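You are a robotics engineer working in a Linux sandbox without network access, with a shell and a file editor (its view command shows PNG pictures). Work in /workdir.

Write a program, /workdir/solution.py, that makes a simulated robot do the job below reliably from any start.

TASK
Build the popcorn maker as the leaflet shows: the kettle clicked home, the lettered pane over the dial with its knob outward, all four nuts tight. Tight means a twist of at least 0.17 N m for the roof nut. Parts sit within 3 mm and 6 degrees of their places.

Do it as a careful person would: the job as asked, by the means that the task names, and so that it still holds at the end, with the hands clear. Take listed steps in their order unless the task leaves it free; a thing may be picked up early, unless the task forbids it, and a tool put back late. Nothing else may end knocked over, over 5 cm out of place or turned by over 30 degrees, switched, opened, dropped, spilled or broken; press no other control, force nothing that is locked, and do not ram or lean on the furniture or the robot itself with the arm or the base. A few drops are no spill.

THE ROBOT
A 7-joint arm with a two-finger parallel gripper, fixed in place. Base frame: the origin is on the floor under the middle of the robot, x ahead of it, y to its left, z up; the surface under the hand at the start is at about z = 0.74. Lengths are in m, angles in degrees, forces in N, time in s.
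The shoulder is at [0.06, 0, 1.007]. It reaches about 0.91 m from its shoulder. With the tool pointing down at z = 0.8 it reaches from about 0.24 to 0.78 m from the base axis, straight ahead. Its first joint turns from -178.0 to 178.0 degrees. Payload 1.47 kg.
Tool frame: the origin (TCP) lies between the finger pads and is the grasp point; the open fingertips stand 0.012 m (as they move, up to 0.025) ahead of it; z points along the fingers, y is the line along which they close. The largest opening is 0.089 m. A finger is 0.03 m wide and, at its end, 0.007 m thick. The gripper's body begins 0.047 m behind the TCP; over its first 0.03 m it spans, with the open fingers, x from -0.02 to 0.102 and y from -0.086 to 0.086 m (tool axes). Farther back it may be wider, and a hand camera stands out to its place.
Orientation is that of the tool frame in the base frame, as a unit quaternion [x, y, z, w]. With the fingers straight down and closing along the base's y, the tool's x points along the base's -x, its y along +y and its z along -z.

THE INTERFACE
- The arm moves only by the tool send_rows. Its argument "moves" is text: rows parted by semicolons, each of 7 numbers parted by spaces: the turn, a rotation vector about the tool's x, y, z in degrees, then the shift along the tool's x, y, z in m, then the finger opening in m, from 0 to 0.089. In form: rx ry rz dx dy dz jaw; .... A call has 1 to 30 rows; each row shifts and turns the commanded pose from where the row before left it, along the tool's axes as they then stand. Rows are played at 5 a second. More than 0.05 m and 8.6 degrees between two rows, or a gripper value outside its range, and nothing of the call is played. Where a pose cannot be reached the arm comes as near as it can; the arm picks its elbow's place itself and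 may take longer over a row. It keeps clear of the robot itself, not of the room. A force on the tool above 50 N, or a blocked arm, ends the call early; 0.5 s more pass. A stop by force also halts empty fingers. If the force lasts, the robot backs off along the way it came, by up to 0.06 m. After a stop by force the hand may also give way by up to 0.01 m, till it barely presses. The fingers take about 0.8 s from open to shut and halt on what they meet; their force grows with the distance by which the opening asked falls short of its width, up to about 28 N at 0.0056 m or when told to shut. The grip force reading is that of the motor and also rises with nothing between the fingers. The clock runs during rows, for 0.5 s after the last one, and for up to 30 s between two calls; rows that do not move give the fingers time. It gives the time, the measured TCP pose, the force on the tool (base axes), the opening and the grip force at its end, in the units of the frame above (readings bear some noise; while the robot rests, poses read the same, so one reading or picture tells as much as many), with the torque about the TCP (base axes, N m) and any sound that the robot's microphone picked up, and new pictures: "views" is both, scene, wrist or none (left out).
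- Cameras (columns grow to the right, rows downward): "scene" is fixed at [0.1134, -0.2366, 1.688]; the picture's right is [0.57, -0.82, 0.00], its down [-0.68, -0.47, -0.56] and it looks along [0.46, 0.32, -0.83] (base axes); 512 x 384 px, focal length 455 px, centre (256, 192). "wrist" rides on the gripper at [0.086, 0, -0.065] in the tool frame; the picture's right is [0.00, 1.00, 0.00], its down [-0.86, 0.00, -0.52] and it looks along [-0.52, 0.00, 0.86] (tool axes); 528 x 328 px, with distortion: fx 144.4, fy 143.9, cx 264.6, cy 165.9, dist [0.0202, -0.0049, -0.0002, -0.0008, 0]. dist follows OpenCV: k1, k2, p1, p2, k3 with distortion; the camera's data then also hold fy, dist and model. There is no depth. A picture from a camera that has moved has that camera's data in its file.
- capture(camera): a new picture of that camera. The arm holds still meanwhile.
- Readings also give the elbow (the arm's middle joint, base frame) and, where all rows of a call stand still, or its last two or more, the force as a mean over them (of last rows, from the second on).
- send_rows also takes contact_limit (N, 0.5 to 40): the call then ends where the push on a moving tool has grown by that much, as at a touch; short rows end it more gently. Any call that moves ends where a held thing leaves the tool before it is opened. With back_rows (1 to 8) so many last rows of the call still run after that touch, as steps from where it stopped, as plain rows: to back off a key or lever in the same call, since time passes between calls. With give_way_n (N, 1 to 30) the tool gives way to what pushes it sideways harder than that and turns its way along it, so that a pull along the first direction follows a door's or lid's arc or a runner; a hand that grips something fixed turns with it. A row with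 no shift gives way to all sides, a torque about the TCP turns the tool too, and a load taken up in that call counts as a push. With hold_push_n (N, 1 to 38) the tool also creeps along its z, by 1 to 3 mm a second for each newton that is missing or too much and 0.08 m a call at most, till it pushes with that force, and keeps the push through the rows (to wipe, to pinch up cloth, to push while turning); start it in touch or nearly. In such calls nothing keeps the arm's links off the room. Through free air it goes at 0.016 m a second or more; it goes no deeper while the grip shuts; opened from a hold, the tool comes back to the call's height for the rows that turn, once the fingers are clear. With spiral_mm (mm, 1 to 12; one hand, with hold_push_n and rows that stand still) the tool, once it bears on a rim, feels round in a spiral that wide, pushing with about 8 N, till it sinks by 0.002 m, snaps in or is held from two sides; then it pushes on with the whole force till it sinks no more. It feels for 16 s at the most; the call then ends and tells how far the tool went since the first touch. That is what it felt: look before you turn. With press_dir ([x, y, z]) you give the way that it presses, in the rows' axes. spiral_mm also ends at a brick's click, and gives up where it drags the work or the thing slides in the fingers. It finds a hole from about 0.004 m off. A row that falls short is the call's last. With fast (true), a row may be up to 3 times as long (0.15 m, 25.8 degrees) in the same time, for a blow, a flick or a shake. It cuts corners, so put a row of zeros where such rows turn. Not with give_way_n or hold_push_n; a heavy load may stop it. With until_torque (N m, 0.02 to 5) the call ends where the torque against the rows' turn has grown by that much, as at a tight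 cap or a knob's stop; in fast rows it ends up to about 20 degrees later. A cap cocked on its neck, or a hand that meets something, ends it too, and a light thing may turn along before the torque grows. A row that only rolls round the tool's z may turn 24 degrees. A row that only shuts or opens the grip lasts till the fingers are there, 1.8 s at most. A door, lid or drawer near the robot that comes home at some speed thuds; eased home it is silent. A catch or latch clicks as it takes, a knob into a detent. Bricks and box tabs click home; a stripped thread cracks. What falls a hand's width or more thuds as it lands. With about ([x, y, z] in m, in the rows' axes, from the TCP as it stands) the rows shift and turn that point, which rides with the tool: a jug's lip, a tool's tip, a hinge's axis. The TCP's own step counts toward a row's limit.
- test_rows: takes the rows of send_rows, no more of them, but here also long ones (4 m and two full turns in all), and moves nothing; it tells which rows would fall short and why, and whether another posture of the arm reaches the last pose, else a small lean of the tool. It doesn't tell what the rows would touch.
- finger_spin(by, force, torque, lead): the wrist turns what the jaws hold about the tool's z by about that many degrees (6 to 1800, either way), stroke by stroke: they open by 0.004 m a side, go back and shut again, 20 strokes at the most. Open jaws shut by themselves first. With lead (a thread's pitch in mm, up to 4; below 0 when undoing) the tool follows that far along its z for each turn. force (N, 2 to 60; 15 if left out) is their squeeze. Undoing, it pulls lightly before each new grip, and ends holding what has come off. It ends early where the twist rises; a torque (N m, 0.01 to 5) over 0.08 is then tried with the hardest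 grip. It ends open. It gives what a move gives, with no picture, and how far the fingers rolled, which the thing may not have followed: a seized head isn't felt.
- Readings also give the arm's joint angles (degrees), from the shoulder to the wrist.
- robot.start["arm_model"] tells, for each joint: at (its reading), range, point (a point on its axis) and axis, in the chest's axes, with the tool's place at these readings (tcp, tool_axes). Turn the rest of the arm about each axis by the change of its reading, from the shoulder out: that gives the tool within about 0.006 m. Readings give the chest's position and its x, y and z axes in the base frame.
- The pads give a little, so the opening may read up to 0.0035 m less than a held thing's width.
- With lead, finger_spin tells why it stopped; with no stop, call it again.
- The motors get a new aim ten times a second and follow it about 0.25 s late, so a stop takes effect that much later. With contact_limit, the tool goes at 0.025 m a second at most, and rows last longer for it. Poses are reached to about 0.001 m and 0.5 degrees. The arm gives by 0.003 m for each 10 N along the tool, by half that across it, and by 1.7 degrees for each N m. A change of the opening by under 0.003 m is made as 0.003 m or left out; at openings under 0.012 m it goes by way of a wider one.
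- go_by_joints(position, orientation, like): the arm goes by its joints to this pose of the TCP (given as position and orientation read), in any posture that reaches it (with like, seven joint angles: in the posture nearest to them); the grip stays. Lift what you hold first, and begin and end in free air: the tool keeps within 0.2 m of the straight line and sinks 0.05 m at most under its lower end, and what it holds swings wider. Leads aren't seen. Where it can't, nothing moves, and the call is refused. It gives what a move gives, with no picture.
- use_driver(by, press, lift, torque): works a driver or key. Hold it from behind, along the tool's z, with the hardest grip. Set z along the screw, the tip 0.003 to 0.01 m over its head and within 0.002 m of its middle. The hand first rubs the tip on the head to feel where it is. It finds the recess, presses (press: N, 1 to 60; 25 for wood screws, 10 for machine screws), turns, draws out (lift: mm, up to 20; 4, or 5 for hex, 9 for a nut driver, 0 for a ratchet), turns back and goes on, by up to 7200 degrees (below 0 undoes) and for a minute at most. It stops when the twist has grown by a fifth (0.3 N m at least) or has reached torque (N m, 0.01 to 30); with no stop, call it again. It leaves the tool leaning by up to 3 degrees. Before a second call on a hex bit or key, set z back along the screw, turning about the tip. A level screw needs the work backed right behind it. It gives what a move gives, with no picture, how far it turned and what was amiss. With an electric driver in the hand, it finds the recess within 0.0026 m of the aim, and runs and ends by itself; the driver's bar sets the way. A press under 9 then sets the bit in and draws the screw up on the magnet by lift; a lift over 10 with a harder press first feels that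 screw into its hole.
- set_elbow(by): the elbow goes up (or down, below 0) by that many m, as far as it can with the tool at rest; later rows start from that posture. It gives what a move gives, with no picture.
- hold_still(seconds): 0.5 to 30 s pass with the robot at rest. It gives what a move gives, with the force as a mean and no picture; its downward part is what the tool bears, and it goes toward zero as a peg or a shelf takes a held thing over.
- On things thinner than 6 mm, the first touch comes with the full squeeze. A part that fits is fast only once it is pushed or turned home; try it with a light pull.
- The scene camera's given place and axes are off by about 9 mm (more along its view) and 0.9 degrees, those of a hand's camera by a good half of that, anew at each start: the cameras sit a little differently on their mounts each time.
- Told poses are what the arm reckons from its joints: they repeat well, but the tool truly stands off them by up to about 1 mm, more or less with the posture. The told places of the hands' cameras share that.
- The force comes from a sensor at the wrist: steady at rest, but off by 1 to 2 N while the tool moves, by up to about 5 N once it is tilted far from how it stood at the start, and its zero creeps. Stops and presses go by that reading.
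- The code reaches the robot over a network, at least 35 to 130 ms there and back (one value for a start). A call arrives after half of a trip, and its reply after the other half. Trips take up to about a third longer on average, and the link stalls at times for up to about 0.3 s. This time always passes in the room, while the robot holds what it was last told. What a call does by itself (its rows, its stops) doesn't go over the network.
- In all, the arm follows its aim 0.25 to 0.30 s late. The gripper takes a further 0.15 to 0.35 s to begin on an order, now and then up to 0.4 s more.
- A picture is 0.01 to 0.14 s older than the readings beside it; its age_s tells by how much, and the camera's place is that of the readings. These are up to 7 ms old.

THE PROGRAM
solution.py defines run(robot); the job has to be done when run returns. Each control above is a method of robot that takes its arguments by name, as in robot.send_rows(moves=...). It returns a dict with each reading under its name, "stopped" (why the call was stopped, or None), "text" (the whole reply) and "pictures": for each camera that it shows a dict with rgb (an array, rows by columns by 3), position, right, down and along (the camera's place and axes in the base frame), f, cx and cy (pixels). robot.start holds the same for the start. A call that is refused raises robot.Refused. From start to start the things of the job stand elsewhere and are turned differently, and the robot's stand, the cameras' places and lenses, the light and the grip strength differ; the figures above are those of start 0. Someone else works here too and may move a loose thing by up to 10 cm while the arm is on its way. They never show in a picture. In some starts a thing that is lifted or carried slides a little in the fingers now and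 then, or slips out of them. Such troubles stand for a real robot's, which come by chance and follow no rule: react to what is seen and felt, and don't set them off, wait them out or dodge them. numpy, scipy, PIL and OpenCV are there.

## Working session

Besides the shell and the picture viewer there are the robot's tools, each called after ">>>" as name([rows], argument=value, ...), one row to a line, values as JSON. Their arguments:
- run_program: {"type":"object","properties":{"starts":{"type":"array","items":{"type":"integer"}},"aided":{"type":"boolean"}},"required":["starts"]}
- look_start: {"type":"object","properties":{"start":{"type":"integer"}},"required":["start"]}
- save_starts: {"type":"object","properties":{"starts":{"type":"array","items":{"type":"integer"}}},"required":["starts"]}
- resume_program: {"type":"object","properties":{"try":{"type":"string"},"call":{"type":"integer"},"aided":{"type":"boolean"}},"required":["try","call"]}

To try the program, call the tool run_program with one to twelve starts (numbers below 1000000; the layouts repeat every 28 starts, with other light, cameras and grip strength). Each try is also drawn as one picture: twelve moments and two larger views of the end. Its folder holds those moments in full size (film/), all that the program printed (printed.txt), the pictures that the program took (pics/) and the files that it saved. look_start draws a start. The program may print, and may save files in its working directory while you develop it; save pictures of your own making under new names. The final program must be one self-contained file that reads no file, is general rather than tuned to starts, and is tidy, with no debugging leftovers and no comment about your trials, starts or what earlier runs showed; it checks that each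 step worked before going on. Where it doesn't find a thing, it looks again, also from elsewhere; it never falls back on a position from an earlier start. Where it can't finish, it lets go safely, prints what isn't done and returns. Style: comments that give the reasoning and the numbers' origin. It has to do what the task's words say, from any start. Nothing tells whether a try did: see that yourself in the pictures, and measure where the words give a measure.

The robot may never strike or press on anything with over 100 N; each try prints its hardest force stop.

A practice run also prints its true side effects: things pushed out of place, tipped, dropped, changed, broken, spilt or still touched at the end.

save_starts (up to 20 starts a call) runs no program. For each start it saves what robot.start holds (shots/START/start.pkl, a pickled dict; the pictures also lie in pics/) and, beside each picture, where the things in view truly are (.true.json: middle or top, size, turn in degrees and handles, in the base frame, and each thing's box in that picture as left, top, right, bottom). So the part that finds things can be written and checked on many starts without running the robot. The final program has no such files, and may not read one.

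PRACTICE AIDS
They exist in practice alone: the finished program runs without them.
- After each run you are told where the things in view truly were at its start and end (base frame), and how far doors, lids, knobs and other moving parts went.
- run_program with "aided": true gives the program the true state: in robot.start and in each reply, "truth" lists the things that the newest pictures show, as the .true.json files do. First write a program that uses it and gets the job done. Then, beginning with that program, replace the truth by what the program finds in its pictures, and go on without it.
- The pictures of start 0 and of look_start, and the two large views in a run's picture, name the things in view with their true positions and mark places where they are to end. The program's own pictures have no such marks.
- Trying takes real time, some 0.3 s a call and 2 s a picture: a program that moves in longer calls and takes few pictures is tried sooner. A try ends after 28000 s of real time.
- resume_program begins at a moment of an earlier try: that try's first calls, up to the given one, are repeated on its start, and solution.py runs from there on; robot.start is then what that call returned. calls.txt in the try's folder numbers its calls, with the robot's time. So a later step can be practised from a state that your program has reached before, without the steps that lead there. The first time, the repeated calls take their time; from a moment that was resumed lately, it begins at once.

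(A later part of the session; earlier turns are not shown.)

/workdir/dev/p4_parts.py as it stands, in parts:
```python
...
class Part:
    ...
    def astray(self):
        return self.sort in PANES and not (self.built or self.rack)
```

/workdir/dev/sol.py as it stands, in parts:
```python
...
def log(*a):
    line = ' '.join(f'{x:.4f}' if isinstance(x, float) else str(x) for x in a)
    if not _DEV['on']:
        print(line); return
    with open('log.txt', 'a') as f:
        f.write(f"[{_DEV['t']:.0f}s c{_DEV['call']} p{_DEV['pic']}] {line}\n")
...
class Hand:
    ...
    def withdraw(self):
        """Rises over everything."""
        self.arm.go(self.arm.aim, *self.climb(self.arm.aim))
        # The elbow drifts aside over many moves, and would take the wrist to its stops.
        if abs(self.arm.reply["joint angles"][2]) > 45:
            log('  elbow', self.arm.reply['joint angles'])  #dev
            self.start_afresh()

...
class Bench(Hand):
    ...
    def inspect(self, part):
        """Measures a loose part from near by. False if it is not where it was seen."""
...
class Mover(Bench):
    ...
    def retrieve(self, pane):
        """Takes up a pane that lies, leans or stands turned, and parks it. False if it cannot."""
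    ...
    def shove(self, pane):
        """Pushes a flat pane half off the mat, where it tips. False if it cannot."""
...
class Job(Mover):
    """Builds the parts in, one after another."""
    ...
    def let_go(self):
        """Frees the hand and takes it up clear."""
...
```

```bash
cd /workdir && cat dev/p7b_move.py
```

```text
# ---------------------------------------------------------------------------- moving things

# Places to try for a pane, along and across its slot, which takes it from about 1 mm off.
SEARCH = 0.001 * np.array([(0, 0), (1.2, 0), (-1.2, 0), (0, 1), (0, -1), (1.2, 1), (-1.2, -1),
                           (1.2, -1), (-1.2, 1), (2.5, 0), (-2.5, 0), (0, 2), (0, -2)])

# A pane in a rack on one corner, with its lower edge resting on the slot's far end. The slot
# is too short for a pane's long edge, but a corner finds it from 0.008 m off.
COCKED = Pose(-0.047 * X, turn(-8.6 * Y)) @ Pose(0.0585 * X)


def by_cost(way):
    return way[0]


def raised(pose, angle):
    """A pane that lies or leans, hinged up about its bottom edge."""
    return pose @ Pose(R=turn(-np.sign(pose.R[2, 1]) * angle * X))


def under_edge(pose, grip, gap, angle, pitch, depth):
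    """The tool's pose with the top edge of a pane resting on its lower pad, `depth` from the tip.

    The pane is raised by `angle`, and the fingers lie as the pane would if raised by `pitch`.
    """
    side = np.sign(pose.R[2, 1])
    edge = raised(pose, angle)(grip.spot - 0.0015 * side * Y)
    pad = (tip_length(gap) - depth) * Z - gap / 2 * side * grip.tool.R[1, 1] * Y
    axes = raised(pose, pitch).R @ grip.tool.R
    return Pose(edge - axes @ pad, axes)


def swept(pose, angle, points):
    """Whether a pane would meet some points as it is raised by an angle."""
    x, y, z = pose.inverse()(points).T
    y = y * np.sign(pose.R[2, 1])
    return ((np.abs(x) < 0.0585) & (y > 0.005) & (np.hypot(y, z) < 0.119)
            & (np.degrees(np.arctan2(y, z)) < angle)).any()


def blocked(poses, points):
    """Whether a pane that slides through some poses meets points, other than those it lay on."""
    inside = [(np.abs(pose.inverse()(points) - PANE.middle) < (0.057, 0.012, 0.058)).all(1)
              for pose in poses]
    return (np.any(inside, 0) & ~inside[0]).any()


def scoops(pose, grip):
    """Ways to get the lower finger under a pane's top edge and raise it into the grip.

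    Each is a cost, an opening, the tool's poses, and the angle by which the pane is raised.
    """
    for pitch, depth in itertools.product((20, 35, 45, 55), (0.011, 0.007, 0.0035)):
        gap = 0.013 + (depth + 0.004) * np.tan(np.radians(pitch))
        stages = [(pitch * share, pitch, depth + 0.002) for share in np.linspace(0, 1, 7)]
        path = [under_edge(pose, grip, gap, *stage)
                for stage in [(0, pitch, depth), *stages[1:], (pitch, pitch, 0.022)]]
        path[:1] = [path[0] + out * pose.R[:, 2] for out in (0.018, -0.002)]
        yield pitch / 30 + 0.012 / depth, gap, path, pitch


class Mover(Bench):
    """Brings parts that lie badly to where the hand can take them well."""

    def free_spots(self, part, site):
        """A few flat places within easy reach that have room for the hand round them."""
        spots = flat_grid((0.38, -0.45), (0.62, 0.45), 0.02).reshape(-1, 3)
        spots = spots[(np.abs(self.floor.beyond(spots)) > part.sort.radius + 0.012)
                      & (np.abs(np.hypot(*spots.T[:2]) - 0.52) < 0.1)
                      & (np.abs(spots[:, 1] - self.floor.pose.p[1]) < self.floor.HALF[1])
                      & (beside(site, spots) > 0.11)]
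        taken = self.obstacles(but=part)
        room = np.array([flat_distance(taken, spot).min() for spot in spots]) - part.sort.radius
        cost = flat_distance(spots, part.middle()) - 5 * np.minimum(room, 0.08)
        chosen = []
        for spot in spots[np.argsort(cost)]:
            if all(flat_distance(spot, other) > 0.06 for other in chosen):
                chosen.append(spot)
        return chosen[:8]

    def lying_goals(self, part, spots):
        """Ways to lay a part on its side so that it can then be stood up."""
        sort, others, goals = part.sort, self.obstacles(but=part), []
        spots = [spot for spot in spots if flat_distance(spot, part.middle()) > 0.03]
        ways = itertools.product(spots, (-120, -90, 90, 120), sort.righting)
        for spot, way, grip in ways:
            axes = turn((heading_of(spot) + way + 90) * Z)
            pose = self.floor.rest(sort, spot, axes @ turn(90 * X))
            if (flat_distance(others, spot).min() > sort.height / 2 + 0.015
                    and self.drawback(pose @ grip.tool, grip.width + 0.016, others, 0.05) < 4):
                goals.append(pose if part.pose.tilt < 150
                             else self.floor.rest(sort, spot, axes @ turn(105 * X)))
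        return goals

    def shift(self, part, site):
        """Stands a part on a free flat spot, or else lays it there turned. False if it cannot."""
        sort, spots = part.sort, self.free_spots(part, site)
        if part.pose.tilt > 150:  # it is round, so we are free to choose its yaw
            others = self.obstacles(but=part)
            part.pose = min((part.pose @ upright((0, 0, 0), yaw) for yaw in ROUND),
                            key=lambda pose: self.drawback(pose @ TIPPING_GRIP.tool, 0.041, others, 0.05))
        standing = [self.floor.rest(sort, spot, turn(yaw * Z)) for spot in spots for yaw in ROUND]
        options, ends = [(standing, sort.all_grips)], [part.pose]
        if part.pose.tilt > 30:
            options.append((self.lying_goals(part, spots), sort.all_grips))
            if sort is POST:  # its two ends are alike
                ends.append(part.pose @ Pose(sort.height * Z, turn(180 * X)))
        if sort is NUT:
            as_it_lies = [self.floor.rest(sort, spot, turn(yaw * Z) @ part.pose.R)
                          for spot in spots for yaw in ROUND]
            options += [(as_it_lies, snatching_grips(part, ahead)) for ahead in (0.003, -0.003)]
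        for (goals, grips), pose in itertools.product(options, ends):
            part.pose = pose
            choice = self.plan(part, goals, grips, 0.02)
            if choice:
                self.pick(part, choice[0])
                self.set_down(choice[1])
                self.release()
                return True
        return False

    def rake(self, part):
        """Pushes a part that the hand cannot get at to where it can, with a post as a rake."""
        arm, sort, post = self.arm, part.sort, self.seek(POST)
        others, beyond = self.obstacles(but=part), self.floor.beyond
        for way, heading in itertools.product((0.06, 0.10, 0.14, 0.18), ROUND):
            ahead = level(heading)
            track = part.middle() + np.outer(spread(-sort.radius - 0.022, way), ahead)
            there = part.pose + way * ahead
            # Nothing may be in the way, and the part cannot be pushed up onto the mat.
            if (min(flat_distance(others, spot).min() for spot in track) < sort.radius + 0.01
                    or beyond(part.middle()) > max(0, beyond(track[-1]) + 0.003)
                    or min(self.drawback(there @ grip.tool, grip.width + 0.016, others, 0.05)
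                           for grip in sort.all_grips) > 2):
                continue
            starts = [self.floor.rest(POST, track[0], turn((heading + yaw) * Z)) for yaw in SQUARE]
            grip, start = self.plan(post, starts, POST.grips, 0.02) or (None, None)
            if grip and self.drawback(start @ grip.tool + way * ahead, 0.024, others, 0.02) < 9:
                self.pick(post, grip)
                self.set_down(start)
                arm.go(arm.aim + (self.floor.height(track, 0.012).max() - start.p[2] + 0.003) * Z)
                arm.push(arm.aim + (way + 0.012) * ahead, step=0.005, contact_limit=4)
                arm.go(arm.aim + -0.005 * ahead)
                part.pose = there
                return self.put_away()
        raise Failed(f"the hand cannot get at the {sort.name}")

    def enter_slot(self, goal, mouth):
        """Finds the slot for the held pane, `mouth` above its goal, by touching lightly.

        Pressing and feeling round would not do: a push on one corner turns it in the fingers.
        """
        arm, up = self.arm, goal.R[:, 2]
        for along, across in SEARCH:
            arm.go(arm.aim + 0.003 * up)
            arm.settle(goal @ Pose((along, across, mouth + 0.003)) @ self.hold.inverse(),
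                       point=self.hold.p, tries=4)
            arm.push(arm.aim + -0.011 * up, step=0.001, contact_limit=2)
            if self.above(goal) < mouth - 0.0025:
                log('  entered', along, across)  #dev
                return True
        return False

    def stand_for(self, pane, tool):
        """The cheapest way to park a pane with the tool at a pose in its frame.

        Gives the cost, the pose in a rack, and the quarter turn with which it stands there.
        """
        choices, others = [(np.inf, None, None)], self.obstacles(but=pane)
        for rack, end, face, spin in itertools.product(self.free_racks(0.015, 0.2, but=pane),
                                                       QUARTERS[::2], QUARTERS[::2], SPINS):
            if (spin @ tool).tilt > 120:
                stand = rack.pose @ end @ COCKED @ face
                turns = 1 - (abs(spin.R[2, 2]) if pane.sort is PANE else spin.R[2, 2])
                cost = self.drawback(stand @ spin @ tool, 0.009, others, 0.05) + 5 * turns
                choices.append((cost, stand, spin))
        return min(choices, key=by_cost)

    def park(self):
        """Stands the held pane in a rack, as near to the right way up as the hand can."""
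        arm, pane = self.arm, self.held
        _, stand, spin = self.stand_for(pane, self.hold.inverse())
        if stand is None:
            raise Failed(f"no rack can take the {pane.sort.name}")
        self.hold = self.hold @ spin.inverse()
        log('park', stand, stand @ self.hold.inverse())  #dev
        # How low it hangs from the fingers is felt first, on the rim beside the slot.
        rim = stand @ Pose(0.0048 * Y) @ self.hold.inverse() + RACK.height * Z
        self.travel(rim + pane.sort.slide * Z)
        if (arm.push(rim + -0.02 * Z, contact_limit=2)
                or not self.enter_slot(stand, self.above(stand))):
            raise Failed(f"the {pane.sort.name} does not go into a rack")
        arm.push(arm.aim + -RACK.height * Z, contact_limit=2)
        self.hold, pane.rack = self.hold @ spin, None
        self.release()

    def put_away(self):
        """Sets the held part down where it is safe: a pane in a rack, others on a free spot."""
        arm, part = self.arm, self.held
        arm.push(self.above_all(arm.aim), step=0.005, contact_limit=10)
        if part.sort in PANES:
            return self.park()
        self.watch_held()
        goals = [self.floor.rest(part.sort, spot, turn(yaw * Z))
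                 for spot in self.free_spots(part, self.base.pose) for yaw in ROUND]
        others, gap = self.obstacles(), self.grip.width + 0.006
        self.set_down(min(goals, key=lambda goal: self.drawback(goal @ self.hold.inverse(), gap,
                                                                others, 0.03)))
        self.release()

    def alight(self, tool, gap):
        """Comes down to a pose close above the floor; if it touches, it stays just off it."""
        arm = self.arm
        self.misses.append(tool)
        arm.jaw = gap
        self.travel(tool + 0.025 * Z)
        if not arm.push(tool + -0.001 * Z, contact_limit=2):
            if arm.tool.p[2] > tool.p[2] + 0.003:
                raise Failed("the fingers came down on something")
            arm.go(arm.aim + 0.0005 * Z)
        log('  alight', round((arm.tool.p[2] - tool.p[2]) * 1e3, 1))  #dev

    def scoop(self, pane, grip, gap, path):
        """Raises a pane's edge on the lower finger until it lies in the grip, and lifts it."""
        arm = self.arm
        self.alight(path[0], gap)
        # Whatever stops one of these steps has only come sooner than thought.
        for last, pose in zip(path, path[1:]):
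            arm.push(Pose(arm.aim.p + pose.p - last.p, pose.R), step=0.004, contact_limit=5)
        _DEV['tag'] = 'scooped'; self.snap()  #dev
        arm.grip(0)
        if not 0.001 < arm.gap < 0.006:
            raise Failed(f"the fingers missed the {pane.sort.name}")
        self.misses.pop()
        self.held, self.grip, self.hold, self.sighted = pane, grip, grip.tool.inverse(), None
        arm.loaded = True
        arm.push(arm.aim + 0.05 * Z, step=0.005, contact_limit=8)

    def neighbours(self, pane):
        others = self.obstacles(but=pane)
        return others[flat_distance(others, pane.middle()) < 0.4]

    def retrieval(self, pane, pose):
        """The best way to take up a pane at a pose so that it can be parked; None if none.

        Gives the quarter turn that brings the gripped edge to the top, and the action.
        """
        others, best, choice = self.neighbours(pane), np.inf, None
        for spin, grip in itertools.product(SPINS, EDGE_GRIPS + CORNER_GRIPS):
            frame = pose @ spin
            tool = frame @ grip.tool
            ways = [(self.path_cost([tool + 0.045 * rise(tool), tool], 0.019, others)
                     + 4 * self.mishandled(tool), functools.partial(self.pick, pane, grip))]
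            if grip in EDGE_GRIPS and abs(frame.R[2, 1]) > 0.2:
                ways += [(cost + self.path_cost(path[:2] + path[2::2], gap, others)
                          + 4 * self.mishandled(path[0]),
                          functools.partial(self.scoop, pane, grip, gap, path))
                         for cost, gap, path, pitch in scoops(frame, grip)
                         if not swept(frame, pitch, others)]
            cost, way = min(ways, key=by_cost)
            if cost < best:
                cost += self.stand_for(pane, spin @ grip.tool)[0]
            if cost < best:
                best, choice = cost, (spin, way)
        log('retrieve', round(best, 2), choice and (choice[1].func.__name__, pose @ choice[0] @ choice[1].args[1].tool, choice[1].args[1].spot, choice[1].args[2:3]))  #dev
        return choice

    def retrieve(self, pane):
        """Takes up a pane that lies, leans or stands turned, and parks it. False if it cannot."""
        spin, take = self.retrieval(pane, pane.pose) or (None, None)
        if take:
            pane.pose, pane.rack = pane.pose @ spin, None
            take()
            self.hold = self.hold @ spin.inverse()
            self.park()
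        return bool(take)

    def shoves(self, pane):
        """Ways to push a lying pane by an edge: round till it is square, and to the mat's edge.

        Each is a cost, the opening, the tool's poses, and how the pane then lies.
        """
        others, middle, mat = self.neighbours(pane), pane.middle(), self.floor.pose
        normal = pane.pose.R[:, 1] * np.sign(pane.pose.R[2, 1])
        flat = Pose(middle, turn(-tipping(normal)) @ pane.pose.R) @ Pose(-PANE.middle)
        flat = flat.at_height(MAT + 0.0015)
        for spin, end, gap, before in itertools.product(SPINS, QUARTERS[::2], (0.07, 0.03),
                                                        (0, 0.025, 0.05)):
            ahead, brink = -(flat @ spin).R[:, 2], mat @ end @ Pose(self.floor.HALF[0] * X)
            yaw = wrap(brink.yaw - heading_of(ahead))
            # It follows both fingers round a radius of its radius of gyration squared
            # (0.0023 m2, here with a margin) over their distance from its middle line.
            pivot = middle + np.sign(yaw) * 0.0027 / (gap / 2 + 0.007) * np.cross(Z, ahead)
            moves = [Pose()] + [upright(pivot + before * ahead, angle) @ Pose(-pivot)
                                for angle in np.linspace(0, yaw, 5)]
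            # Its middle is to pass the edge by a little: so the last of the way is done afresh.
            way = 0.003 - brink.inverse()(moves[-1](middle))[0]
            way = way - 0.015 if abs(yaw) > 5 or way + before > 0.04 else max(way, 0.004)
            moves += [moves[-1] + step * brink.R[:, 0] for step in spread(0, max(0, way), 0.03)]
            if abs(yaw) > 65 or way < -0.008 or blocked([move @ flat for move in moves], others):
                continue
            moves[0] = Pose(-0.008 * ahead)
            foot = (flat @ spin)(0.119 * Z) + -0.0007 * Z
            # The fingers' leading corners go on the floor, so the hand can lean only forward.
            for side, lean in itertools.product((1, -1), (0, 20)):
                axes = hand_axes(heading_of(side * ahead), -side * lean)
                tool = Pose(foot - axes @ (tip_length(gap) * Z + 0.015 * side * X), axes)
                path = [move @ tool for move in moves]
                yield (self.path_cost(path[::2] + path[-1:], gap, others) + 20 * (before - gap)
                       + abs(yaw) / 20 + 4 * self.mishandled(path[0]), gap, path, moves[-1] @ flat)

    def shove(self, pane):
        """Pushes a flat pane half off the mat, where it tips. False if it cannot."""
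        arm, lying = self.arm, abs(pane.pose.R[2, 1]) > 0.9 and self.floor.beyond(pane.middle()) < 0.004
        cost, gap, path, there = min(self.shoves(pane) if lying else [], key=by_cost,
                                     default=(np.inf, None, None, None))
        log('shove', round(cost, 1), path and (gap, path[0], path[-1], there(PANE.middle)))  #dev
        if cost == np.inf:
            return False
        self.alight(path[0], gap)
        arm.play([row + (arm.aim.p[2] - path[0].p[2]) * Z for a, b in zip(path, path[1:])
                  for row in between(a, b, 0.003, 2)], contact_limit=6)
        arm.go(arm.aim + 0.004 * unit(path[0].p - path[-1].p))
        pane.pose, pane.rack = there, None
        return True
```

```bash
cd /workdir && cat dev/p8_job.py; cat dev/stage3.py; cat dev/stage3c.py
```

```text
# ---------------------------------------------------------------------------- the job

RODS = [quarter((ROD, ROD, 0)) for quarter in QUARTERS]

# The leaflet's steps, each with its seats in the base's frame, whose x axis points to the
# dial. The heights are those at which the parts rest when they are home.
STEPS = [(CATCHER, [Pose()]),
         (KETTLE, [Pose(0.028 * Z)]),
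         (STIRRER, [Pose(0.040 * Z)]),
         (LID, [Pose(0.070 * Z)]),
         (POST, [Pose(rod - 0.004 * Z) for rod in RODS]),
         (PANE, [upright(ROD * level(side), side - 90) for side in (90, 180, 270)]),
         (HATCH, [upright(ROD * X, -90)]),
         (ROOF, [Pose(POST_TOP * Z)]),
         (NUT, [Pose(rod + 0.125 * Z) for rod in RODS])]


class Job(Mover):
    """Builds the parts in, one after another."""

    def site(self, parts=()):
        """Where to build: so near that the hand can stand upright over every rod."""
        def spare(pose):
            axes = hand_axes(heading_of(pose.p))
            return min(wrist_state(Pose(pose(rod + 0.17 * Z), axes))[0] for rod in RODS)

        base = self.base
        inward = -level(heading_of(base.pose.p - SHOULDER))
        front, way = max(base.points(), key=lambda point: point @ inward), 0.0
        # The base stays on the mat, well within 0.05 m of where it stood, and short of `parts`.
        while (spare(base.pose + way * inward) < 0.05 and way + self.drawn < 0.039
               and self.floor.beyond(front + way * inward) < -0.008
               and not any(self.in_the_way(part, base.pose + way * inward) for part in parts)):
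            way += 0.004
        log('draw', way, spare(base.pose), spare(base.pose + way * inward))  #dev
        return base.pose + (way if way > 0.01 else 0) * inward

    def in_the_way(self, part, site):
        now, then = (beside(pose, part.points()).min() for pose in (self.base.pose, site))
        return then < min(0.012, now - 0.001)

    def prepare(self):
        """Clears the site, and slides the base there by its pedestal."""
        arm, base, site = self.arm, self.base, self.site()
        for part in self.parts[1:]:
            # Nuts come last, when the maker stands tall. Beside it the hand then needs 0.07 m,
            # and more for a nut that lies, which only a close look tells.
            gap = beside(site, part.middle())
            if not (self.in_the_way(part, site) or part.sort in SMALL and gap < 0.105):
                continue
            if not self.inspect(part):
                self.lost = True
                raise Failed(f"the {part.sort.name} is no longer where it was")
            if self.in_the_way(part, site) or part.sort is NUT and (gap < 0.07 or part.pose.tilt > 4):
                self.shift(part, site)
        goal = self.site(self.parts[1:])
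        way = goal.p - base.pose.p
        if not way.any():
            return
        choice = self.plan(base, [goal], BASE.grips, 0.02)
        if choice is None:
            raise Failed("the hand cannot get at the base")
        self.approach(base, choice[0])
        self.close_on(base, choice[0])
        self.drawn += np.linalg.norm(way)
        # Aiming a little higher takes weight off its feet, so that it slides and does not tip.
        arm.push(arm.aim + 0.005 * Z)
        arm.push(arm.aim + way, step=0.005)
        arm.push(arm.aim + -0.005 * Z)
        self.release()
        base.pose = goal
        self.measure_base(self.close_looks(base))

    def fetch(self, sort, vacant):
        """Picks up a part so that it can go into a vacant seat. Gives its pose in that seat."""
        seats = [seat @ upright((0, 0, 0), yaw) for seat in vacant for yaw in sort.yaws]
        passed = []  # parts that the hand cannot get at, perhaps until a neighbour is gone
        for _ in range(10):
            part = self.seek(sort, passed)
            goals = [self.base.pose @ each for each in seats]
            # How a tipped part sits in the fingers is too uncertain for fitting it.
            steady = sort in PANES or part.pose.tilt < 4
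            choice = steady and self.plan(part, goals, sort.grips, sort.stroke)
            if choice:
                self.pick(part, choice[0])
                return seats[goals.index(choice[1])]
            if self.retrieve(part) if sort in PANES else self.shift(part, self.base.pose):
                continue
            passed.append(part)
            if len(passed) < len(vacant):
                continue
            if sort is not POST and self.wanted(POST):
                self.rake(part)
            elif not (sort in PANES and any(self.shove(pane) for pane in passed)):
                break
            passed.clear()
        raise Failed(f"the {sort.name} cannot be taken so that it fits")

    def line_up(self, seat):
        """Holds the part over the mouth of its seat, by a fresh look at both."""
        sort = self.held.sort
        hover = (sort.stroke + sort.slide) * Z
        self.travel(within_reach(self.base.pose @ seat @ self.hold.inverse() + hover), rest=1)
        _DEV['tag'] = 'hover ' + sort.name  #dev
        view = self.watch_held()
        if sort is not ROOF:  # the roof hides the deck
            self.measure_base([view], 0.0005)
        tool = self.base.pose @ seat @ self.hold.inverse()
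        if self.drawback(tool, self.grip.width + 0.004, self.obstacles(), sort.stroke) == np.inf:
            raise Failed(f"the {sort.name} has slid too far in the fingers")
        self.arm.go(within_reach(tool + hover))

    def enter(self, goal):
        """Brings the held part from above into the mouth of its seat, or onto its rim."""
        arm, stroke = self.arm, self.held.sort.stroke
        tool = goal @ self.hold.inverse() + stroke * Z
        if arm.push(tool + 0.004 * Z, step=0.004, contact_limit=3):
            arm.settle(tool + 0.004 * Z, point=self.hold.p, tries=4)
            return arm.push(arm.aim + -0.009 * Z, step=0.0015, contact_limit=2)
        return False

    def gauge(self, goal):
        """Feels how a pane has slid and turned in the fingers, by touching it on two rods."""
        arm, edge, clear = self.arm, [], self.held.sort.slide * Z
        for end in (-1, 1):
            tool = goal @ Pose((0.018 * end, 0, ROD_TOP)) @ self.hold.inverse()
            arm.go(within_reach(tool + clear))
            if all(arm.push(tool + z * Z, step=0.0015, contact_limit=2) for z in (0.015, -0.010)):
                raise Failed(f"the {self.held.sort.name} misses the rods")
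            edge.append((arm.tool @ self.hold).inverse()(goal((ROD * end, 0, ROD_TOP))))
            arm.go(arm.aim + 0.005 * Z, within_reach(tool + clear))
        (x, _, z), rise_of_middle = edge[1] - edge[0], np.mean(edge, 0)[2]
        swing = np.array([0, 0, 0, 0, -np.degrees(np.arctan(z / x)), 0])
        log('  gauge', round(rise_of_middle * 1e3, 1), round(swing[4], 2))  #dev
        self.hold = moved(self.hold @ Pose(rise_of_middle * Z), swing,
                          Pose(self.grip.pads, self.hold.R))

    def wiggle(self):
        """Presses lightly and turns the part to and fro, for its corners to find their way."""
        tool, axis = self.arm.aim, Pose((self.arm.aim @ self.hold).p)
        poses = [moved(tool, np.array([0, 0, 0, 0, 0, yaw]), axis)
                 for yaw in (1, 2, 3, 2, 1, 0, -1, -2, -3, -2, -1, 0)]
        self.arm.play(poses, hold_push_n=3, press_dir=(-tool.R[2]).tolist())

    def lower(self, goal):
        """Pushes the held part down, gently, feeling round if it sticks. True if it seems home."""
        arm, sort = self.arm, self.held.sort
        # A long part that stops a little short may only have slid, and cannot fall from there.
        slack = sort.slide if sort.stroke > 0.1 else 0.0025
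        remedies = [lambda: self.feel(3, spiral=3), self.wiggle, lambda: self.feel(3, spiral=5)]
        for _ in range(12):
            left = self.above(goal)
            log('  above', round(left * 1e3, 1), 'side', np.round(((arm.tool @ self.hold).p - goal.p)[:2] * 1e3, 1))  #dev
            arm.push(arm.aim + -(left + 0.003) * Z, step=0.004 if left > 0.02 else 0.002,
                     contact_limit=5)
            stuck = self.above(goal) > left - 0.002
            if stuck and self.above(goal) > slack:
                self.watch_held()
            if self.above(goal) < (slack if stuck else 0.0025):
                log('  home', round(self.above(goal) * 1e3, 1), 'side', np.round(((arm.tool @ self.hold).p - goal.p)[:2] * 1e3, 1))  #dev
                return True
            if stuck:
                if sort in PANES or not remedies:
                    break
                remedies.pop(0)()
        return False

    def insert(self, goal):
        """Takes the held part from above its seat down into it. True if it seems home."""
        sort = self.held.sort
        if sort in PANES:
            self.gauge(goal)
            self.arm.go(goal @ self.hold.inverse() + (ROD_TOP + 0.005) * Z)
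            self.arm.push(self.arm.aim + -0.010 * Z, contact_limit=2)
            return self.enter_slot(goal, POST_TOP) and self.lower(goal)
        entered = self.enter(goal)
        if sort is NUT:
            return self.screw_down(goal)
        if not entered and self.above(goal) > max(0.0025, sort.stroke - 0.006):
            self.feel(3, spiral=3)
        return self.lower(goal)

    def lift_out(self, goal):
        rest = self.held.sort.stroke + 0.015 - self.above(goal)
        if rest > 0 and not self.arm.push(self.arm.aim + rest * Z, step=0.004, contact_limit=10):
            raise Failed(f"the {self.held.sort.name} is stuck")

    def excess(self, part):
        """How far a part stands above where it is thought to be, felt with the shut fingers."""
        # On the pin in the kettle, on the catcher's wall, and else on top. One fingertip does
        # it, so that nothing wedges between the two; at a post their edge passes by the rod.
        spots = {KETTLE: 0.036 * Z, CATCHER: self.grip.spot + 0.008 * Z}
        felt = self.touch(part.pose(spots.get(part.sort, part.sort.height * Z)),
                          0.021 * X if part.sort is POST else 0.0035 * Y)
        if felt is None:
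            self.lost = True
            raise Failed(f"the {part.sort.name} is not in its place")
        return felt

    def click(self):
        """Presses the kettle, which the shut fingers touch, until it is heard to snap home."""
        for force in (24, 32):  # its catch takes about 20 N
            if "snap" not in self.arm.sounds:
                self.feel(force)
        return "snap" in self.arm.sounds

    def screw_down(self, goal):
        """Spins the held nut, which rests on its rod, until it is tight."""
        arm = self.arm
        log('  nut rests', round(self.above(goal) * 1e3, 1))  #dev
        self.feel(3, spiral=3)  # else it may fall off the rod when the fingers first open
        log('  nut rests', round(self.above(goal) * 1e3, 1))  #dev
        # On its thread a nut rests 0.006 m above its seat, and on the rod's end 0.008 m.
        if not 0.002 < self.above(goal) < (0.009 if "two sides" in str(arm.stopped) else 0.0072):
            return False
        arm.loaded = False  # the fingers let go between strokes
        # It takes about six turns, and a call ends after two and a half. The pitch is 1 mm.
        # The twist asked is half as much again as the 0.17 N m needed.
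        for _ in range(5):
            arm.call("finger_spin", by=1440, lead=1.0, torque=0.25, force=15)
            if arm.stopped:
                break
        if "on nothing" in str(arm.stopped):
            self.lost = True
            raise Failed("a nut fell off its rod")
        if "torque asked" not in str(arm.stopped):
            self.unscrew()
        return True

    def unscrew(self):
        """Takes off a nut that has not taken the thread, or has seized on its way."""
        arm = self.arm
        for _ in range(4):
            arm.loaded = False
            arm.call("finger_spin", by=-1440, lead=-1.0, torque=0.5, force=15)
            # The call ends with the fingers open, unless they hold what has come off.
            arm.loaded = 0.001 < arm.gap < self.grip.width + 0.002
            if arm.loaded:
                break
        raise Failed("a nut does not screw down")

    def build_in(self, sort, vacant):
        """Puts one part into one of the vacant seats, and strikes that off the list."""
        seat = self.fetch(sort, vacant)
        part, arm, inside = self.held, self.arm, False
        for _ in range(3):
            if not inside:
                self.line_up(seat)
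            goal = self.base.pose @ seat
            arm.sounds.clear()
            if not (self.lower(goal) if inside else self.insert(goal)):
                self.lift_out(goal)
                inside = False
                continue
            self.release()
            part.pose = goal + (part.pose(self.grip.spot) - goal(self.grip.spot)) * (1, 1, 0)
            excess = self.excess(part)
            home = excess < 0.004 and self.click() if sort is KETTLE else excess < 0.002
            arm.go(arm.aim + 0.02 * Z, step=0.01)
            if home:
                if sort is not KETTLE:  # which was felt before its click
                    arm.correct_heights(-np.clip(excess, -0.002, 0.002) / 2)
                part.pose, part.built = goal, True
                vacant.remove(min(vacant, key=lambda each: flat_distance(each.p, seat.p)))
                return
            part.pose = part.pose + excess * Z
            arm.grip(self.grip.width + 0.006)
            self.close_on(part, self.grip)
            inside = sort.stroke > 0.1
            if sort is NUT:
                self.unscrew()
            elif inside:
                self.wiggle()
            else:
                self.lift_out(goal)
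        raise Failed(f"the {sort.name} does not go home")

    def let_go(self):
        """Frees the hand and takes it up clear."""
        arm = self.arm
        if self.held and self.held is not self.base and arm.loaded and arm.gap > 0.001:
            try:
                self.put_away()
            except Failed:
                # Whatever is below, it is better set on that than dropped.
                arm.loaded, self.lost = False, True
                arm.push(arm.aim.at_height(TABLE + 0.03), step=0.005, contact_limit=3)
        if self.held and self.held.sort in PANES:  # it lies somewhere below
            self.held.pose = upright(arm.tool.p * (1, 1, 0) + MAT * Z)
            self.held.rack, self.held.certainty = None, 0.0
        self.held, arm.loaded = None, False
        arm.grip(min(OPEN, arm.gap + 0.008))
        arm.push(arm.aim + 0.03 * Z, step=0.005, contact_limit=10)
        self.withdraw()

    def attempt(self, step, *arguments):
        """Tries a step a few times, looking afresh after each mishap."""
        for again in range(5):
            try:
                if again:
                    self.let_go()
                if self.lost or again > 1:
                    self.survey()
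                step(*arguments)
                return True
            except (Failed, self.arm.robot.Refused) as mishap:
                print(f"Mishap: {mishap}.")
                log('MISHAP', mishap)  #dev
        return False


def run(robot):
    job = Job(robot)
    left = [(sort, list(seats)) for sort, seats in STEPS]
    left = job.restore(left)  #dev
    if job.attempt(job.prepare):
        job.checkpoint(left)  #dev
        while left and job.attempt(job.build_in, *left[0]):
            left = [(sort, vacant) for sort, vacant in left if vacant]
            job.checkpoint(left)  #dev
    try:
        job.let_go()
    except (Failed, robot.Refused) as mishap:
        print(f"The hand may not be clear: {mishap}.")
    if left:
        print("Not built in: " + ", ".join(f"{len(seats)} {sort.name}" for sort, seats in left) + ".")
    else:
        print("The popcorn maker is built.")
#<dev
import pickle as _pk, glob as _gl, traceback as _tb
_SORTS = {s.name: s for s in (BASE, CATCHER, KETTLE, STIRRER, LID, POST, RACK, PANE, HATCH, ROOF, NUT)}
def _checkpoint(s, left):
    k = 17 - sum(len(v) for _, v in left); log('=== done', k, left and left[0][0].name); P = lambda p: (p.p, p.R)
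    _pk.dump(dict(k=k, left=[(q.name, [P(x) for x in v]) for q, v in left], t=s.arm.reply['time'], tcp=s.arm.tool.p, mount=s.mount, aim=P(s.arm.aim), jaw=s.arm.jaw, call=_DEV['call'], floor=P(s.floor.pose), leaflet=s.leaflet, sag=s.arm.sag, surveys=s.surveys,
        parts=[(p.sort.name, P(p.pose), p.built, s.parts.index(p.rack) if p.rack in s.parts else None) for p in s.parts]), open(f"ck_{k:02d}_c{_DEV['call']}.pkl", 'wb'))
def _restore(s, left):
    if s.arm.reply['time'] < 1: return left
    for f in sorted(_gl.glob('/workdir/runs/*/ck_*.pkl'))[::-1]:
        d = _pk.load(open(f, 'rb'))
        if 'floor' in d and abs(d['t'] - s.arm.reply['time']) < 0.3 and np.allclose(d['tcp'], s.arm.tool.p + d.get('sag', 0) * Z, atol=3e-4):
            s.arm.correct_heights(d.get('sag', 0))
            s.mount, s.arm.aim, s.arm.jaw, _DEV['call'], s.leaflet, s.surveys, s.drawn = d['mount'], Pose(*d['aim']), d['jaw'], d['call'], d['leaflet'], d['surveys'], 1
            s.lost = False; s.floor = Floor.__new__(Floor); s.floor.pose = Pose(*d['floor']); s.pegs = s.floor.pose(PEGS); s.leaflet = s.leaflet[s.leaflet[:, 0] > 0.7]
            s.parts = [Part(_SORTS[n], Pose(*p)) for n, p, _, _ in d['parts']]
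            for part, (_, _, built, rack) in zip(s.parts, d['parts']):
                part.built = built
                if rack is not None: part.rack = s.parts[rack]
            s.base = s.parts[0]; return [(_SORTS[n], [Pose(*x) for x in v]) for n, v in d['left']]
    raise Exception('no checkpoint')
Job.checkpoint, Job.restore, _run = _checkpoint, _restore, run
def run(robot):
    try: _run(robot)
    except Exception: log(_tb.format_exc()); print(_tb.format_exc()[-200:])
#>dev


def staged_drop(job, robot, sort, vacant, share):
    arm = job.arm
    seat = job.fetch(sort, vacant)
    target = within_reach(job.base.pose @ seat @ job.hold.inverse() + (sort.stroke + sort.slide) * Z)
    up, down = [arm.aim] + job.climb(arm.aim), job.climb(target)[::-1] + [target]
    across = [within_reach(job.kept_in(job.above_all(t))) for t in between(up[-1], down[0], 0.045)]
    poses = []
    for t in up[1:] + across[:-1] + down: poses += between(poses[-1] if poses else arm.aim, t, 0.045)
    n = int(share * min(len(poses) - 2, 15))
    rows = []
    for i, pose in enumerate(poses[:min(30, n + 4)]):
        m = arm.aim.inverse() @ pose; arm.aim = pose
        rows.append(" ".join(f"{v:.5f}" for v in (*rotvec(m.R), *m.p, 0 if i < n else 0.012)))
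    _DEV['call'] += 1
    arm._read(robot.send_rows(moves="; ".join(rows))); arm._resync(); arm.jaw = 0.012
    log('DROP', sort.name, n, len(poses), poses[n], arm.stopped, arm.reply.get('heard'))
    arm.loaded = False; job.let_go()
    r = robot.capture(camera="scene"); _DEV['pic'] += 1; _DEV['call'] += 1
    log('TRUTH', [(t['name'], t['centre'], t.get('tilt')) for t in r.get('truth', []) if 'pane' in t['name']])
    job.arm.play([arm.aim])
def force_restore(job, f, call):
    d = _pk.load(open(f, 'rb')); arm = job.arm; t, tool = arm.reply['time'], arm.tool
    arm.reply['time'] = d['t']; arm.tool = Pose(d['tcp'] - d['sag'] * Z, tool.R)
    left = job.restore(None)
    arm.reply['time'] = t; arm.tool = tool + d['sag'] * Z; arm._resync(); arm.jaw = min(OPEN, arm.gap); _DEV['call'] = call
    return left
def run(robot):
    try:
        job = Job(robot); arm = job.arm
        try: left = job.restore(None)
        except Exception: left = force_restore(job, '/workdir/runs/035_start225/ck_09_c394.pkl', 460)
        pane = [p for p in job.parts if p.astray()][0]
        if not arm.reply['time'] > 900: pane.pose = Pose((.6531, -.1822, .7495), turn(-21.1 * Z) @ turn(90 * X))
        pane.certainty = 1
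        if len(left[0][1]) > 1:
            _seek = job.seek; job.seek = lambda sort, passed: _seek(sort, [pane]); job.build_in(*left[0]); job.seek = _seek; job.withdraw(); job.checkpoint(left)
        for k in range(3):
            try:
                job.inspect(pane)
                if job.retrieve(pane): log('PARKED'); break
                if not job.shove(pane): break
                job.withdraw(); job.checkpoint(left)
            except Failed as e:
                log('MISHAP', e); job.let_go(); break
    except Exception: log(_tb.format_exc()); print(_tb.format_exc()[-200:])
```

```bash
cd /workdir && cat dev/stage3d.py; ls runs/039_start225/ck*; cat tmp/m3.py; cat dev/lg.sh; cat dev/build.py
```

```text
def tell(job, tag):
    _DEV['tag'] = tag; v = job.snap()
    t = min((t for t in v.truth if t['name'] == 'side pane'), key=lambda t: flat_distance(np.array(t['centre']), job.arm.tool.p))
    log('TELL', tag, t['centre'], t.get('tilt'), t.get('yaw'), job.arm.tool, job.arm.force)
def run(robot):
    try:
        job = Job(robot); arm = job.arm; left = job.restore(None)
        pane = [p for p in job.parts if p.astray()][0]
        wall = min((w for w, _ in job.walls()[:4]), key=lambda w: w.p[1]); inward = -wall.R[:, 0]
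        pane.pose = Pose((.6103, -.2914, .7495), turn(179.6 * Z) @ turn(90 * X)) @ SPINS[2]
        along = wall.inverse()(pane.middle())[1]
        berth = wall @ Pose(along * Y) @ LYING
        grip = min(SQUARE_GRIPS, key=lambda g: abs(wrist_state(under_edge(berth, g, 0.03, 0, 90, 0))[2]))
        def on_edge(angle, pitch):
            side = np.sign(berth.R[2, 1])
            edge = raised(berth, angle)(grip.spot - 0.001 * side * Y)
            tip = tip_length(0.03) * Z + 0.022 * side * grip.tool.R[1, 1] * Y
            axes = raised(berth, pitch).R @ grip.tool.R
            return Pose(edge - axes @ tip, axes)
        angles = np.linspace(0, 72, 10)
        path = [on_edge(a, min(90, 90 - 45 * (a - 8) / 64)) for a in angles]
        # start with shut fingers, for lack of room
        start = path[0] + -(wall.inverse()(pane.middle())[0] - 0.0595 + 0.006 - 0.015) * inward
        job.alight(start, 0)
        arm.push(arm.aim + 0.03 * inward, step=0.003, contact_limit=5); tell(job, 'push')
        arm.go(arm.aim + -0.015 * inward); arm.grip(0.03); arm.go(arm.aim.at_height(path[0].p[2] + 0.002)); arm.push(arm.aim + -0.005 * Z, contact_limit=2); arm.go(arm.aim + 0.0005 * Z)
        arm.push(path[0].at_height(arm.aim.p[2]) + 0.012 * inward, step=0.002, contact_limit=5); tell(job, 'backed')
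        log('  backed', np.round((arm.aim.p - path[0].p) * 1e3, 1))
        for k in range(9):
            along = -raised(berth, angles[k] + 4).R[:, 2]
            arm.play(between(arm.aim, Pose(arm.aim.p + path[k + 1].p - path[k].p, path[k + 1].R), 0.002), hold_push_n=5, press_dir=(along @ arm.aim.R).tolist()); tell(job, 'prised')
            if arm.force @ along > -2: return
        for k in range(4):
            arm.go(arm.aim + -0.0015 * along); tell(job, 'ease')
        off = arm.aim.p - path[-1].p + 0.005 * along
        for stage in ((52, 48, 0.008), (52, 56, 0.014), (52, 56, 0.022)):
            arm.push(under_edge(berth, grip, 0.03, *stage) + off, step=0.003, contact_limit=4); tell(job, 'in')
        job.take_up(pane, grip); tell(job, 'up'); job.park()
    except Exception: log(_tb.format_exc()); print(_tb.format_exc()[-200:])
runs/039_start225/ck_10_c503.pkl
runs/039_start225/ck_10_c520.pkl
runs/039_start225/ck_10_c537.pkl
exec(open('/workdir/tmp/m1.py').read().split("if __name__")[0])
s=mock('032_start224',16); nut=[p for p in s.parts if p.sort is NUT and not p.built][0]; nut.pose=Pose((.5186,.0895,.748)); others=s.obstacles(but=nut)
print(s.base.pose)
for g in snatching_grips(nut):
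    t=nut.pose@g.tool; hand=t(hand_points(.046)); c=clearance(t,.046,others)
    if c>.001: print(t, round(c*1e3,1), reachable(t), reachable(t+.05*Z), np.round(wrist_state(t),2), np.round(wrist_state(t+.05*Z),2), round((hand[:,2]-s.floor.height(hand,.002)).min()*1e3,1))
#!/bin/bash
# lg.sh RUN from-pattern [to-pattern] [width] [extra exclude]
f=$(ls -d /workdir/runs/$1*|head -1)/log.txt
sed -n "/${2:-.}/,/${3:-ZZZZ}/p" $f | grep -v "cand \|rec \|elbow\|found \|grip 0.0\|grip 0 -> 0.0000\|${5:-ZZZZ}" | sed -E "s/, 'press_dir[^}]*//; s/\| ft_torque[^/]*//; s/\/ ft_torque[^/]*//; s/stopped in row [0-9]*: //; s/the force on the tool changed by as much.*/CONTACT/; s/; the commanded[^|]*//; s/ \| None//; s/ p[0-9]+\] +/] /; s/\{'contact_limit': ([0-9]+)\}/cl\1/; s/\{'hold_push_n': ([0-9]+)\}/push\1/; s/([0-9]\.[0-9]*[1-9])0+ /\1 /g; s/ +/ /g; s/0\.([0-9]{3})/.\1/g; s/mean force[^/]*//; s/it sank and bears again, or is held from two sides/SANK/; s/gap [.0-9]* //" | cut -c1-${4:-170}
import sys,glob,re
mode=sys.argv[1]; src=''.join(open(f).read() for f in sorted(glob.glob('/workdir/dev/p[0-9]*.py')))
if mode=='final':
    src=re.sub(r'(?ms)^ *#<dev\n.*?^ *#>dev\n','',src)
    src=''.join(l for l in src.splitlines(True) if not l.rstrip().endswith('#dev'))
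    src=re.sub(r'\n{4,}','\n\n\n',src).rstrip()+'\n'
for f in sys.argv[2:]: src+='\n'+open(f).read()
open('/workdir/solution.py' if mode!='lib' else '/workdir/dev/sol.py','w').write(src)
compile(src,'solution.py','exec')
```

```bash
cd /workdir && cat > dev/stage3e.py <<'EOF'
def run(robot):
    try:
        job = Job(robot); arm = job.arm
        left = job.restore(None)
        pane = [p for p in job.parts if p.astray()][0]
        pane.certainty = 1
        for k in range(4):
            try:
                job.inspect(pane)
                if job.retrieve(pane): log('PARKED'); break
                if not job.shove(pane): break
                job.withdraw(); job.checkpoint(left)
            except Failed as e:
                log('MISHAP', e); job.let_go(); break
    except Exception: log(_tb.format_exc()); print(_tb.format_exc()[-200:])
EOF
python3 dev/build.py dev dev/stage3e.py; sed -i 's/snatching_grips(nut)/snatching_grips(nut,0.003)+snatching_grips(nut,-0.003)/' tmp/m3.py; python3 tmp/m3.py 2>&1 | tail -20
```

```text
<0.5030 0.1050 0.7773 yaw 135.0 tilt 130.0> 4.2 True True [  0.29  48.2  -35.67] [  0.3   49.42 -43.78] -10.1
<0.5086 0.0952 0.7783 yaw 150.0 tilt 160.0> 1.9 True True [  0.31  17.45 -99.32] [   0.31   23.59 -106.99] 3.4
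<0.5036 0.0981 0.7788 yaw 150.0 tilt 145.0> 6.3 True True [  0.32  24.84 -60.84] [  0.33  25.86 -73.03] 3.2
<0.4995 0.1004 0.7773 yaw 150.0 tilt 130.0> 9.2 True True [  0.33  40.93 -33.07] [  0.34  39.41 -43.91] -10.1
<0.5074 0.0925 0.7783 yaw 165.0 tilt 160.0> 5.1 False True [   0.33    9.96 -126.06] [   0.33   16.17 -128.96] 3.4
<0.5019 0.0939 0.7788 yaw 165.0 tilt 145.0> 10.6 True True [  0.33  16.83 -65.2 ] [  0.35  15.11 -87.18] 3.2
<0.4973 0.0952 0.7773 yaw 165.0 tilt 130.0> 14.0 True True [  0.34  34.62 -25.99] [  0.36  29.59 -39.64] -10.1
<0.5070 0.0895 0.7783 yaw 180.0 tilt 160.0> 7.7 False False [   0.35    5.25 -173.59] [   0.35   10.4  -158.48] 3.4
<0.5013 0.0895 0.7788 yaw 180.0 tilt 145.0> 15.4 False False [  0.32  10.02 -58.23] [   0.38   12.26 -116.16] 3.2
<0.4966 0.0895 0.7773 yaw 180.0 tilt 130.0> 17.2 True True [  0.34  29.87 -12.79] [  0.35  21.55 -23.69] -10.1
<0.5074 0.0865 0.7783 yaw -165.0 tilt 160.0> 4.0 False False [   0.34    3.07 -168.45] [  0.35   8.98 172.78] 3.4
<0.5019 0.0851 0.7788 yaw -165.0 tilt 145.0> 11.3 False False [ 0.29  5.74 33.61] [  0.39  17.06 149.19] 3.2
<0.4973 0.0838 0.7773 yaw -165.0 tilt 130.0> 14.3 True True [ 0.34 28.77  4.72] [ 0.34 19.45  9.39] -10.1
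<0.5086 0.0838 0.7783 yaw -150.0 tilt 160.0> 3.4 False False [  0.34   7.23 146.32] [  0.34  13.1  142.1 ] 3.4
<0.5036 0.0809 0.7788 yaw -150.0 tilt 145.0> 5.2 False False [ 0.33 13.55 64.72] [ 0.36 11.74 97.76] 3.2
<0.4995 0.0786 0.7773 yaw -150.0 tilt 130.0> 8.6 True True [ 0.35 32.08 20.52] [ 0.36 25.39 34.2 ] -10.1
<0.5030 0.0740 0.7773 yaw -135.0 tilt 130.0> 3.7 True True [ 0.34 37.82 30.42] [ 0.35 34.69 42.76] -10.1
<0.5030 0.1050 0.7773 yaw -45.0 tilt 130.0> 4.2 True True [  0.29  48.2  144.33] [  0.3   49.42 136.22] 3.0
<0.4995 0.1004 0.7773 yaw -30.0 tilt 130.0> 9.2 True True [  0.33  40.93 146.93] [  0.34  39.41 136.09] 3.0
<0.4973 0.0952 0.7773 yaw -15.0 tilt 130.0> 14.0 False True [  0.34  34.62 154.01] [  0.36  29.59 140.36] 3.0
```

>>> resume_program(try="039_start225", call=537, aided=true)

```text
start 225: the program ran to its end; ended at 1229 s after 79 calls; force stops 0; side effects: none; picture: runs/043_start225/film.png
truly, at the start (base frame, m): popcorn maker base middle [0.66, -0.052, 0.839], turned 95.0 degrees; popcorn catcher middle [0.678, 0.11, 0.76], turned -90.0 degrees; kernel stirrer middle [0.487, -0.239, 0.764], turned 149.0 degrees; kettle lid middle [0.607, -0.269, 0.759], turned -61.0 degrees; corner post middle [0.523, 0.325, 0.81], turned -90.0 degrees; corner post middle [0.523, 0.255, 0.81], turned -90.0 degrees; corner post middle [0.523, 0.185, 0.81], turned -90.0 degrees; corner post middle [0.523, 0.115, 0.81], turned -90.0 degrees; side pane middle [0.726, -0.38, 0.807], turned -90.0 degrees; side pane middle [0.661, -0.38, 0.807], turned -90.0 degrees; side pane middle [0.596, -0.38, 0.807], turned -90.0 degrees; hatch pane middle [0.525, -0.38, 0.807], turned -90.0 degrees; popcorn maker roof middle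 [0.649, 0.344, 0.767], turned 97.0 degrees; popping kettle middle [0.73, -0.269, 0.772], turned 31.0 degrees; roof nut middle [0.477, 0.385, 0.749], turned -71.0 degrees; roof nut middle [0.414, 0.032, 0.749], turned -113.0 degrees
truly, at the end (base frame, m): popcorn maker base middle [0.62, -0.047, 0.839], turned 96.0 degrees; popcorn catcher middle [0.616, -0.048, 0.81], turned -85.0 degrees; kettle lid middle [0.616, -0.048, 0.88], turned -11.0 degrees; corner post middle [0.545, 0.01, 0.856], turned -84.0 degrees; corner post middle [0.557, -0.119, 0.856], turned -84.0 degrees; corner post middle [0.675, 0.023, 0.856], turned -85.0 degrees; corner post middle [0.687, -0.106, 0.856], turned -84.0 degrees; side pane middle [0.61, 0.017, 0.857], turned 6.0 degrees; side pane middle [0.766, -0.232, 0.749], turned 0.0 degrees; side pane middle [0.623, -0.113, 0.857], turned 6.0 degrees; hatch pane middle [0.522, -0.38, 0.807], turned -90.0 degrees; popcorn maker roof middle [0.649, 0.344, 0.767], turned 97.0 degrees; popping kettle middle [0.616, -0.048, 0.85], turned 81.0 degrees; roof nut middle [0.477, 0.385, 0.749], turned -71.0 degrees; roof nut middle [0.414, 0.032, 0.749], turned -113.0 degrees; roof nut middle [0.376, 0.087, 0.749], turned 174.0 degrees
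```

```bash
cd /workdir && bash dev/lg.sh 043 . ZZZ 230 "stray\|settle" | head -60
```

```text
[998s c0] sag .0600
[1020s c548] spot side pane (array([ .6107, -.2319, .7491]), <.6103 -.2914 .749 yaw 179.6 tilt 89.9>) .7100
[1020s c548] retrieve inf None
[1020s c548] shove -1.4 (0.07, <.5282 -.2313 .7673 yaw -0.4 tilt 180.0>, <.6759 -.232 .7673 yaw -0.1 tilt 180.0>, array([ .7504, -.2322, .7495]))
[1039s c550] rows 14 cl2 off [ 0.5 -0.4 0.5] <.5287 -.2317 .7668 yaw -0.6 tilt 179.9> F [ 0.2 -1. 0. ] | CONTACT
[1040s c551] alight -.4000
[1046s c552] rows 30 cl6 off [-9.8 0.3 -0.2] <.588 -.2315 .7669 yaw -0.1 tilt 179.9> F [ 0.4 -1. 0.2] | CONTACT
[1049s c554] === done 10 side pane
[1071s c565] spot side pane (array([ .6658, -.2313, .7485]), <.6661 -.1718 .7482 yaw -0.3 tilt 89.7>) .7400
[1103s c576] spot side pane (array([ .6658, -.2317, .7485]), <.6655 -.2912 .7484 yaw -0.2 tilt 89.9>) .7400
[1103s c576] retrieve inf None
[1103s c576] shove -1.4 (0.07, <.5833 -.2314 .7673 yaw -0.2 tilt 180.0>, <.6759 -.2317 .7673 yaw -0.1 tilt 180.0>, array([ .7504, -.2319, .7495]))
[1124s c578] rows 14 cl2 off [-0.1 -0. 0.5] <.5832 -.2314 .7668 yaw -0.2 tilt 179.7> F [ 0.6 -1.3 0.1] | CONTACT
[1125s c579] alight -.5000
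[1137s c583] === done 10 side pane
[1158s c594] spot side pane (array([ .749 , -.2319, .7485]), <.7496 -.1724 .7482 yaw -0.5 tilt 89.7>) .7600
[1158s c594] retrieve inf None
[1158s c594] shove -1.4 (0.07, <.6665 -.2311 .7673 yaw -0.5 tilt 180.0>, <.6909 -.2318 .7673 yaw -0.1 tilt 180.0>, array([ .7654, -.2319, .7495]))
[1175s c596] alight -.5000
[1182s c599] === done 10 side pane
[1204s c610] spot side pane (array([ .7637, -.2317, .7481]), <.7636 -.2912 .7481 yaw 180.0 tilt 90.0>) .7600
[1204s c610] retrieve inf None
[1204s c610] shove -0.6 (0.03, <.6812 -.2317 .7735 yaw -0.0 tilt 180.0>, <.6934 -.2316 .7735 yaw -0.1 tilt 180.0>, array([ .7679, -.2318, .7495]))
[1222s c612] rows 14 cl2 off [-0.1 0.6 0.6] <.6811 -.2311 .7731 yaw 0.1 tilt 179.9> F [ 0.6 -1.5 -0.1] | CONTACT
[1223s c613] alight -.4000
[1229s c616] === done 10 side pane
```

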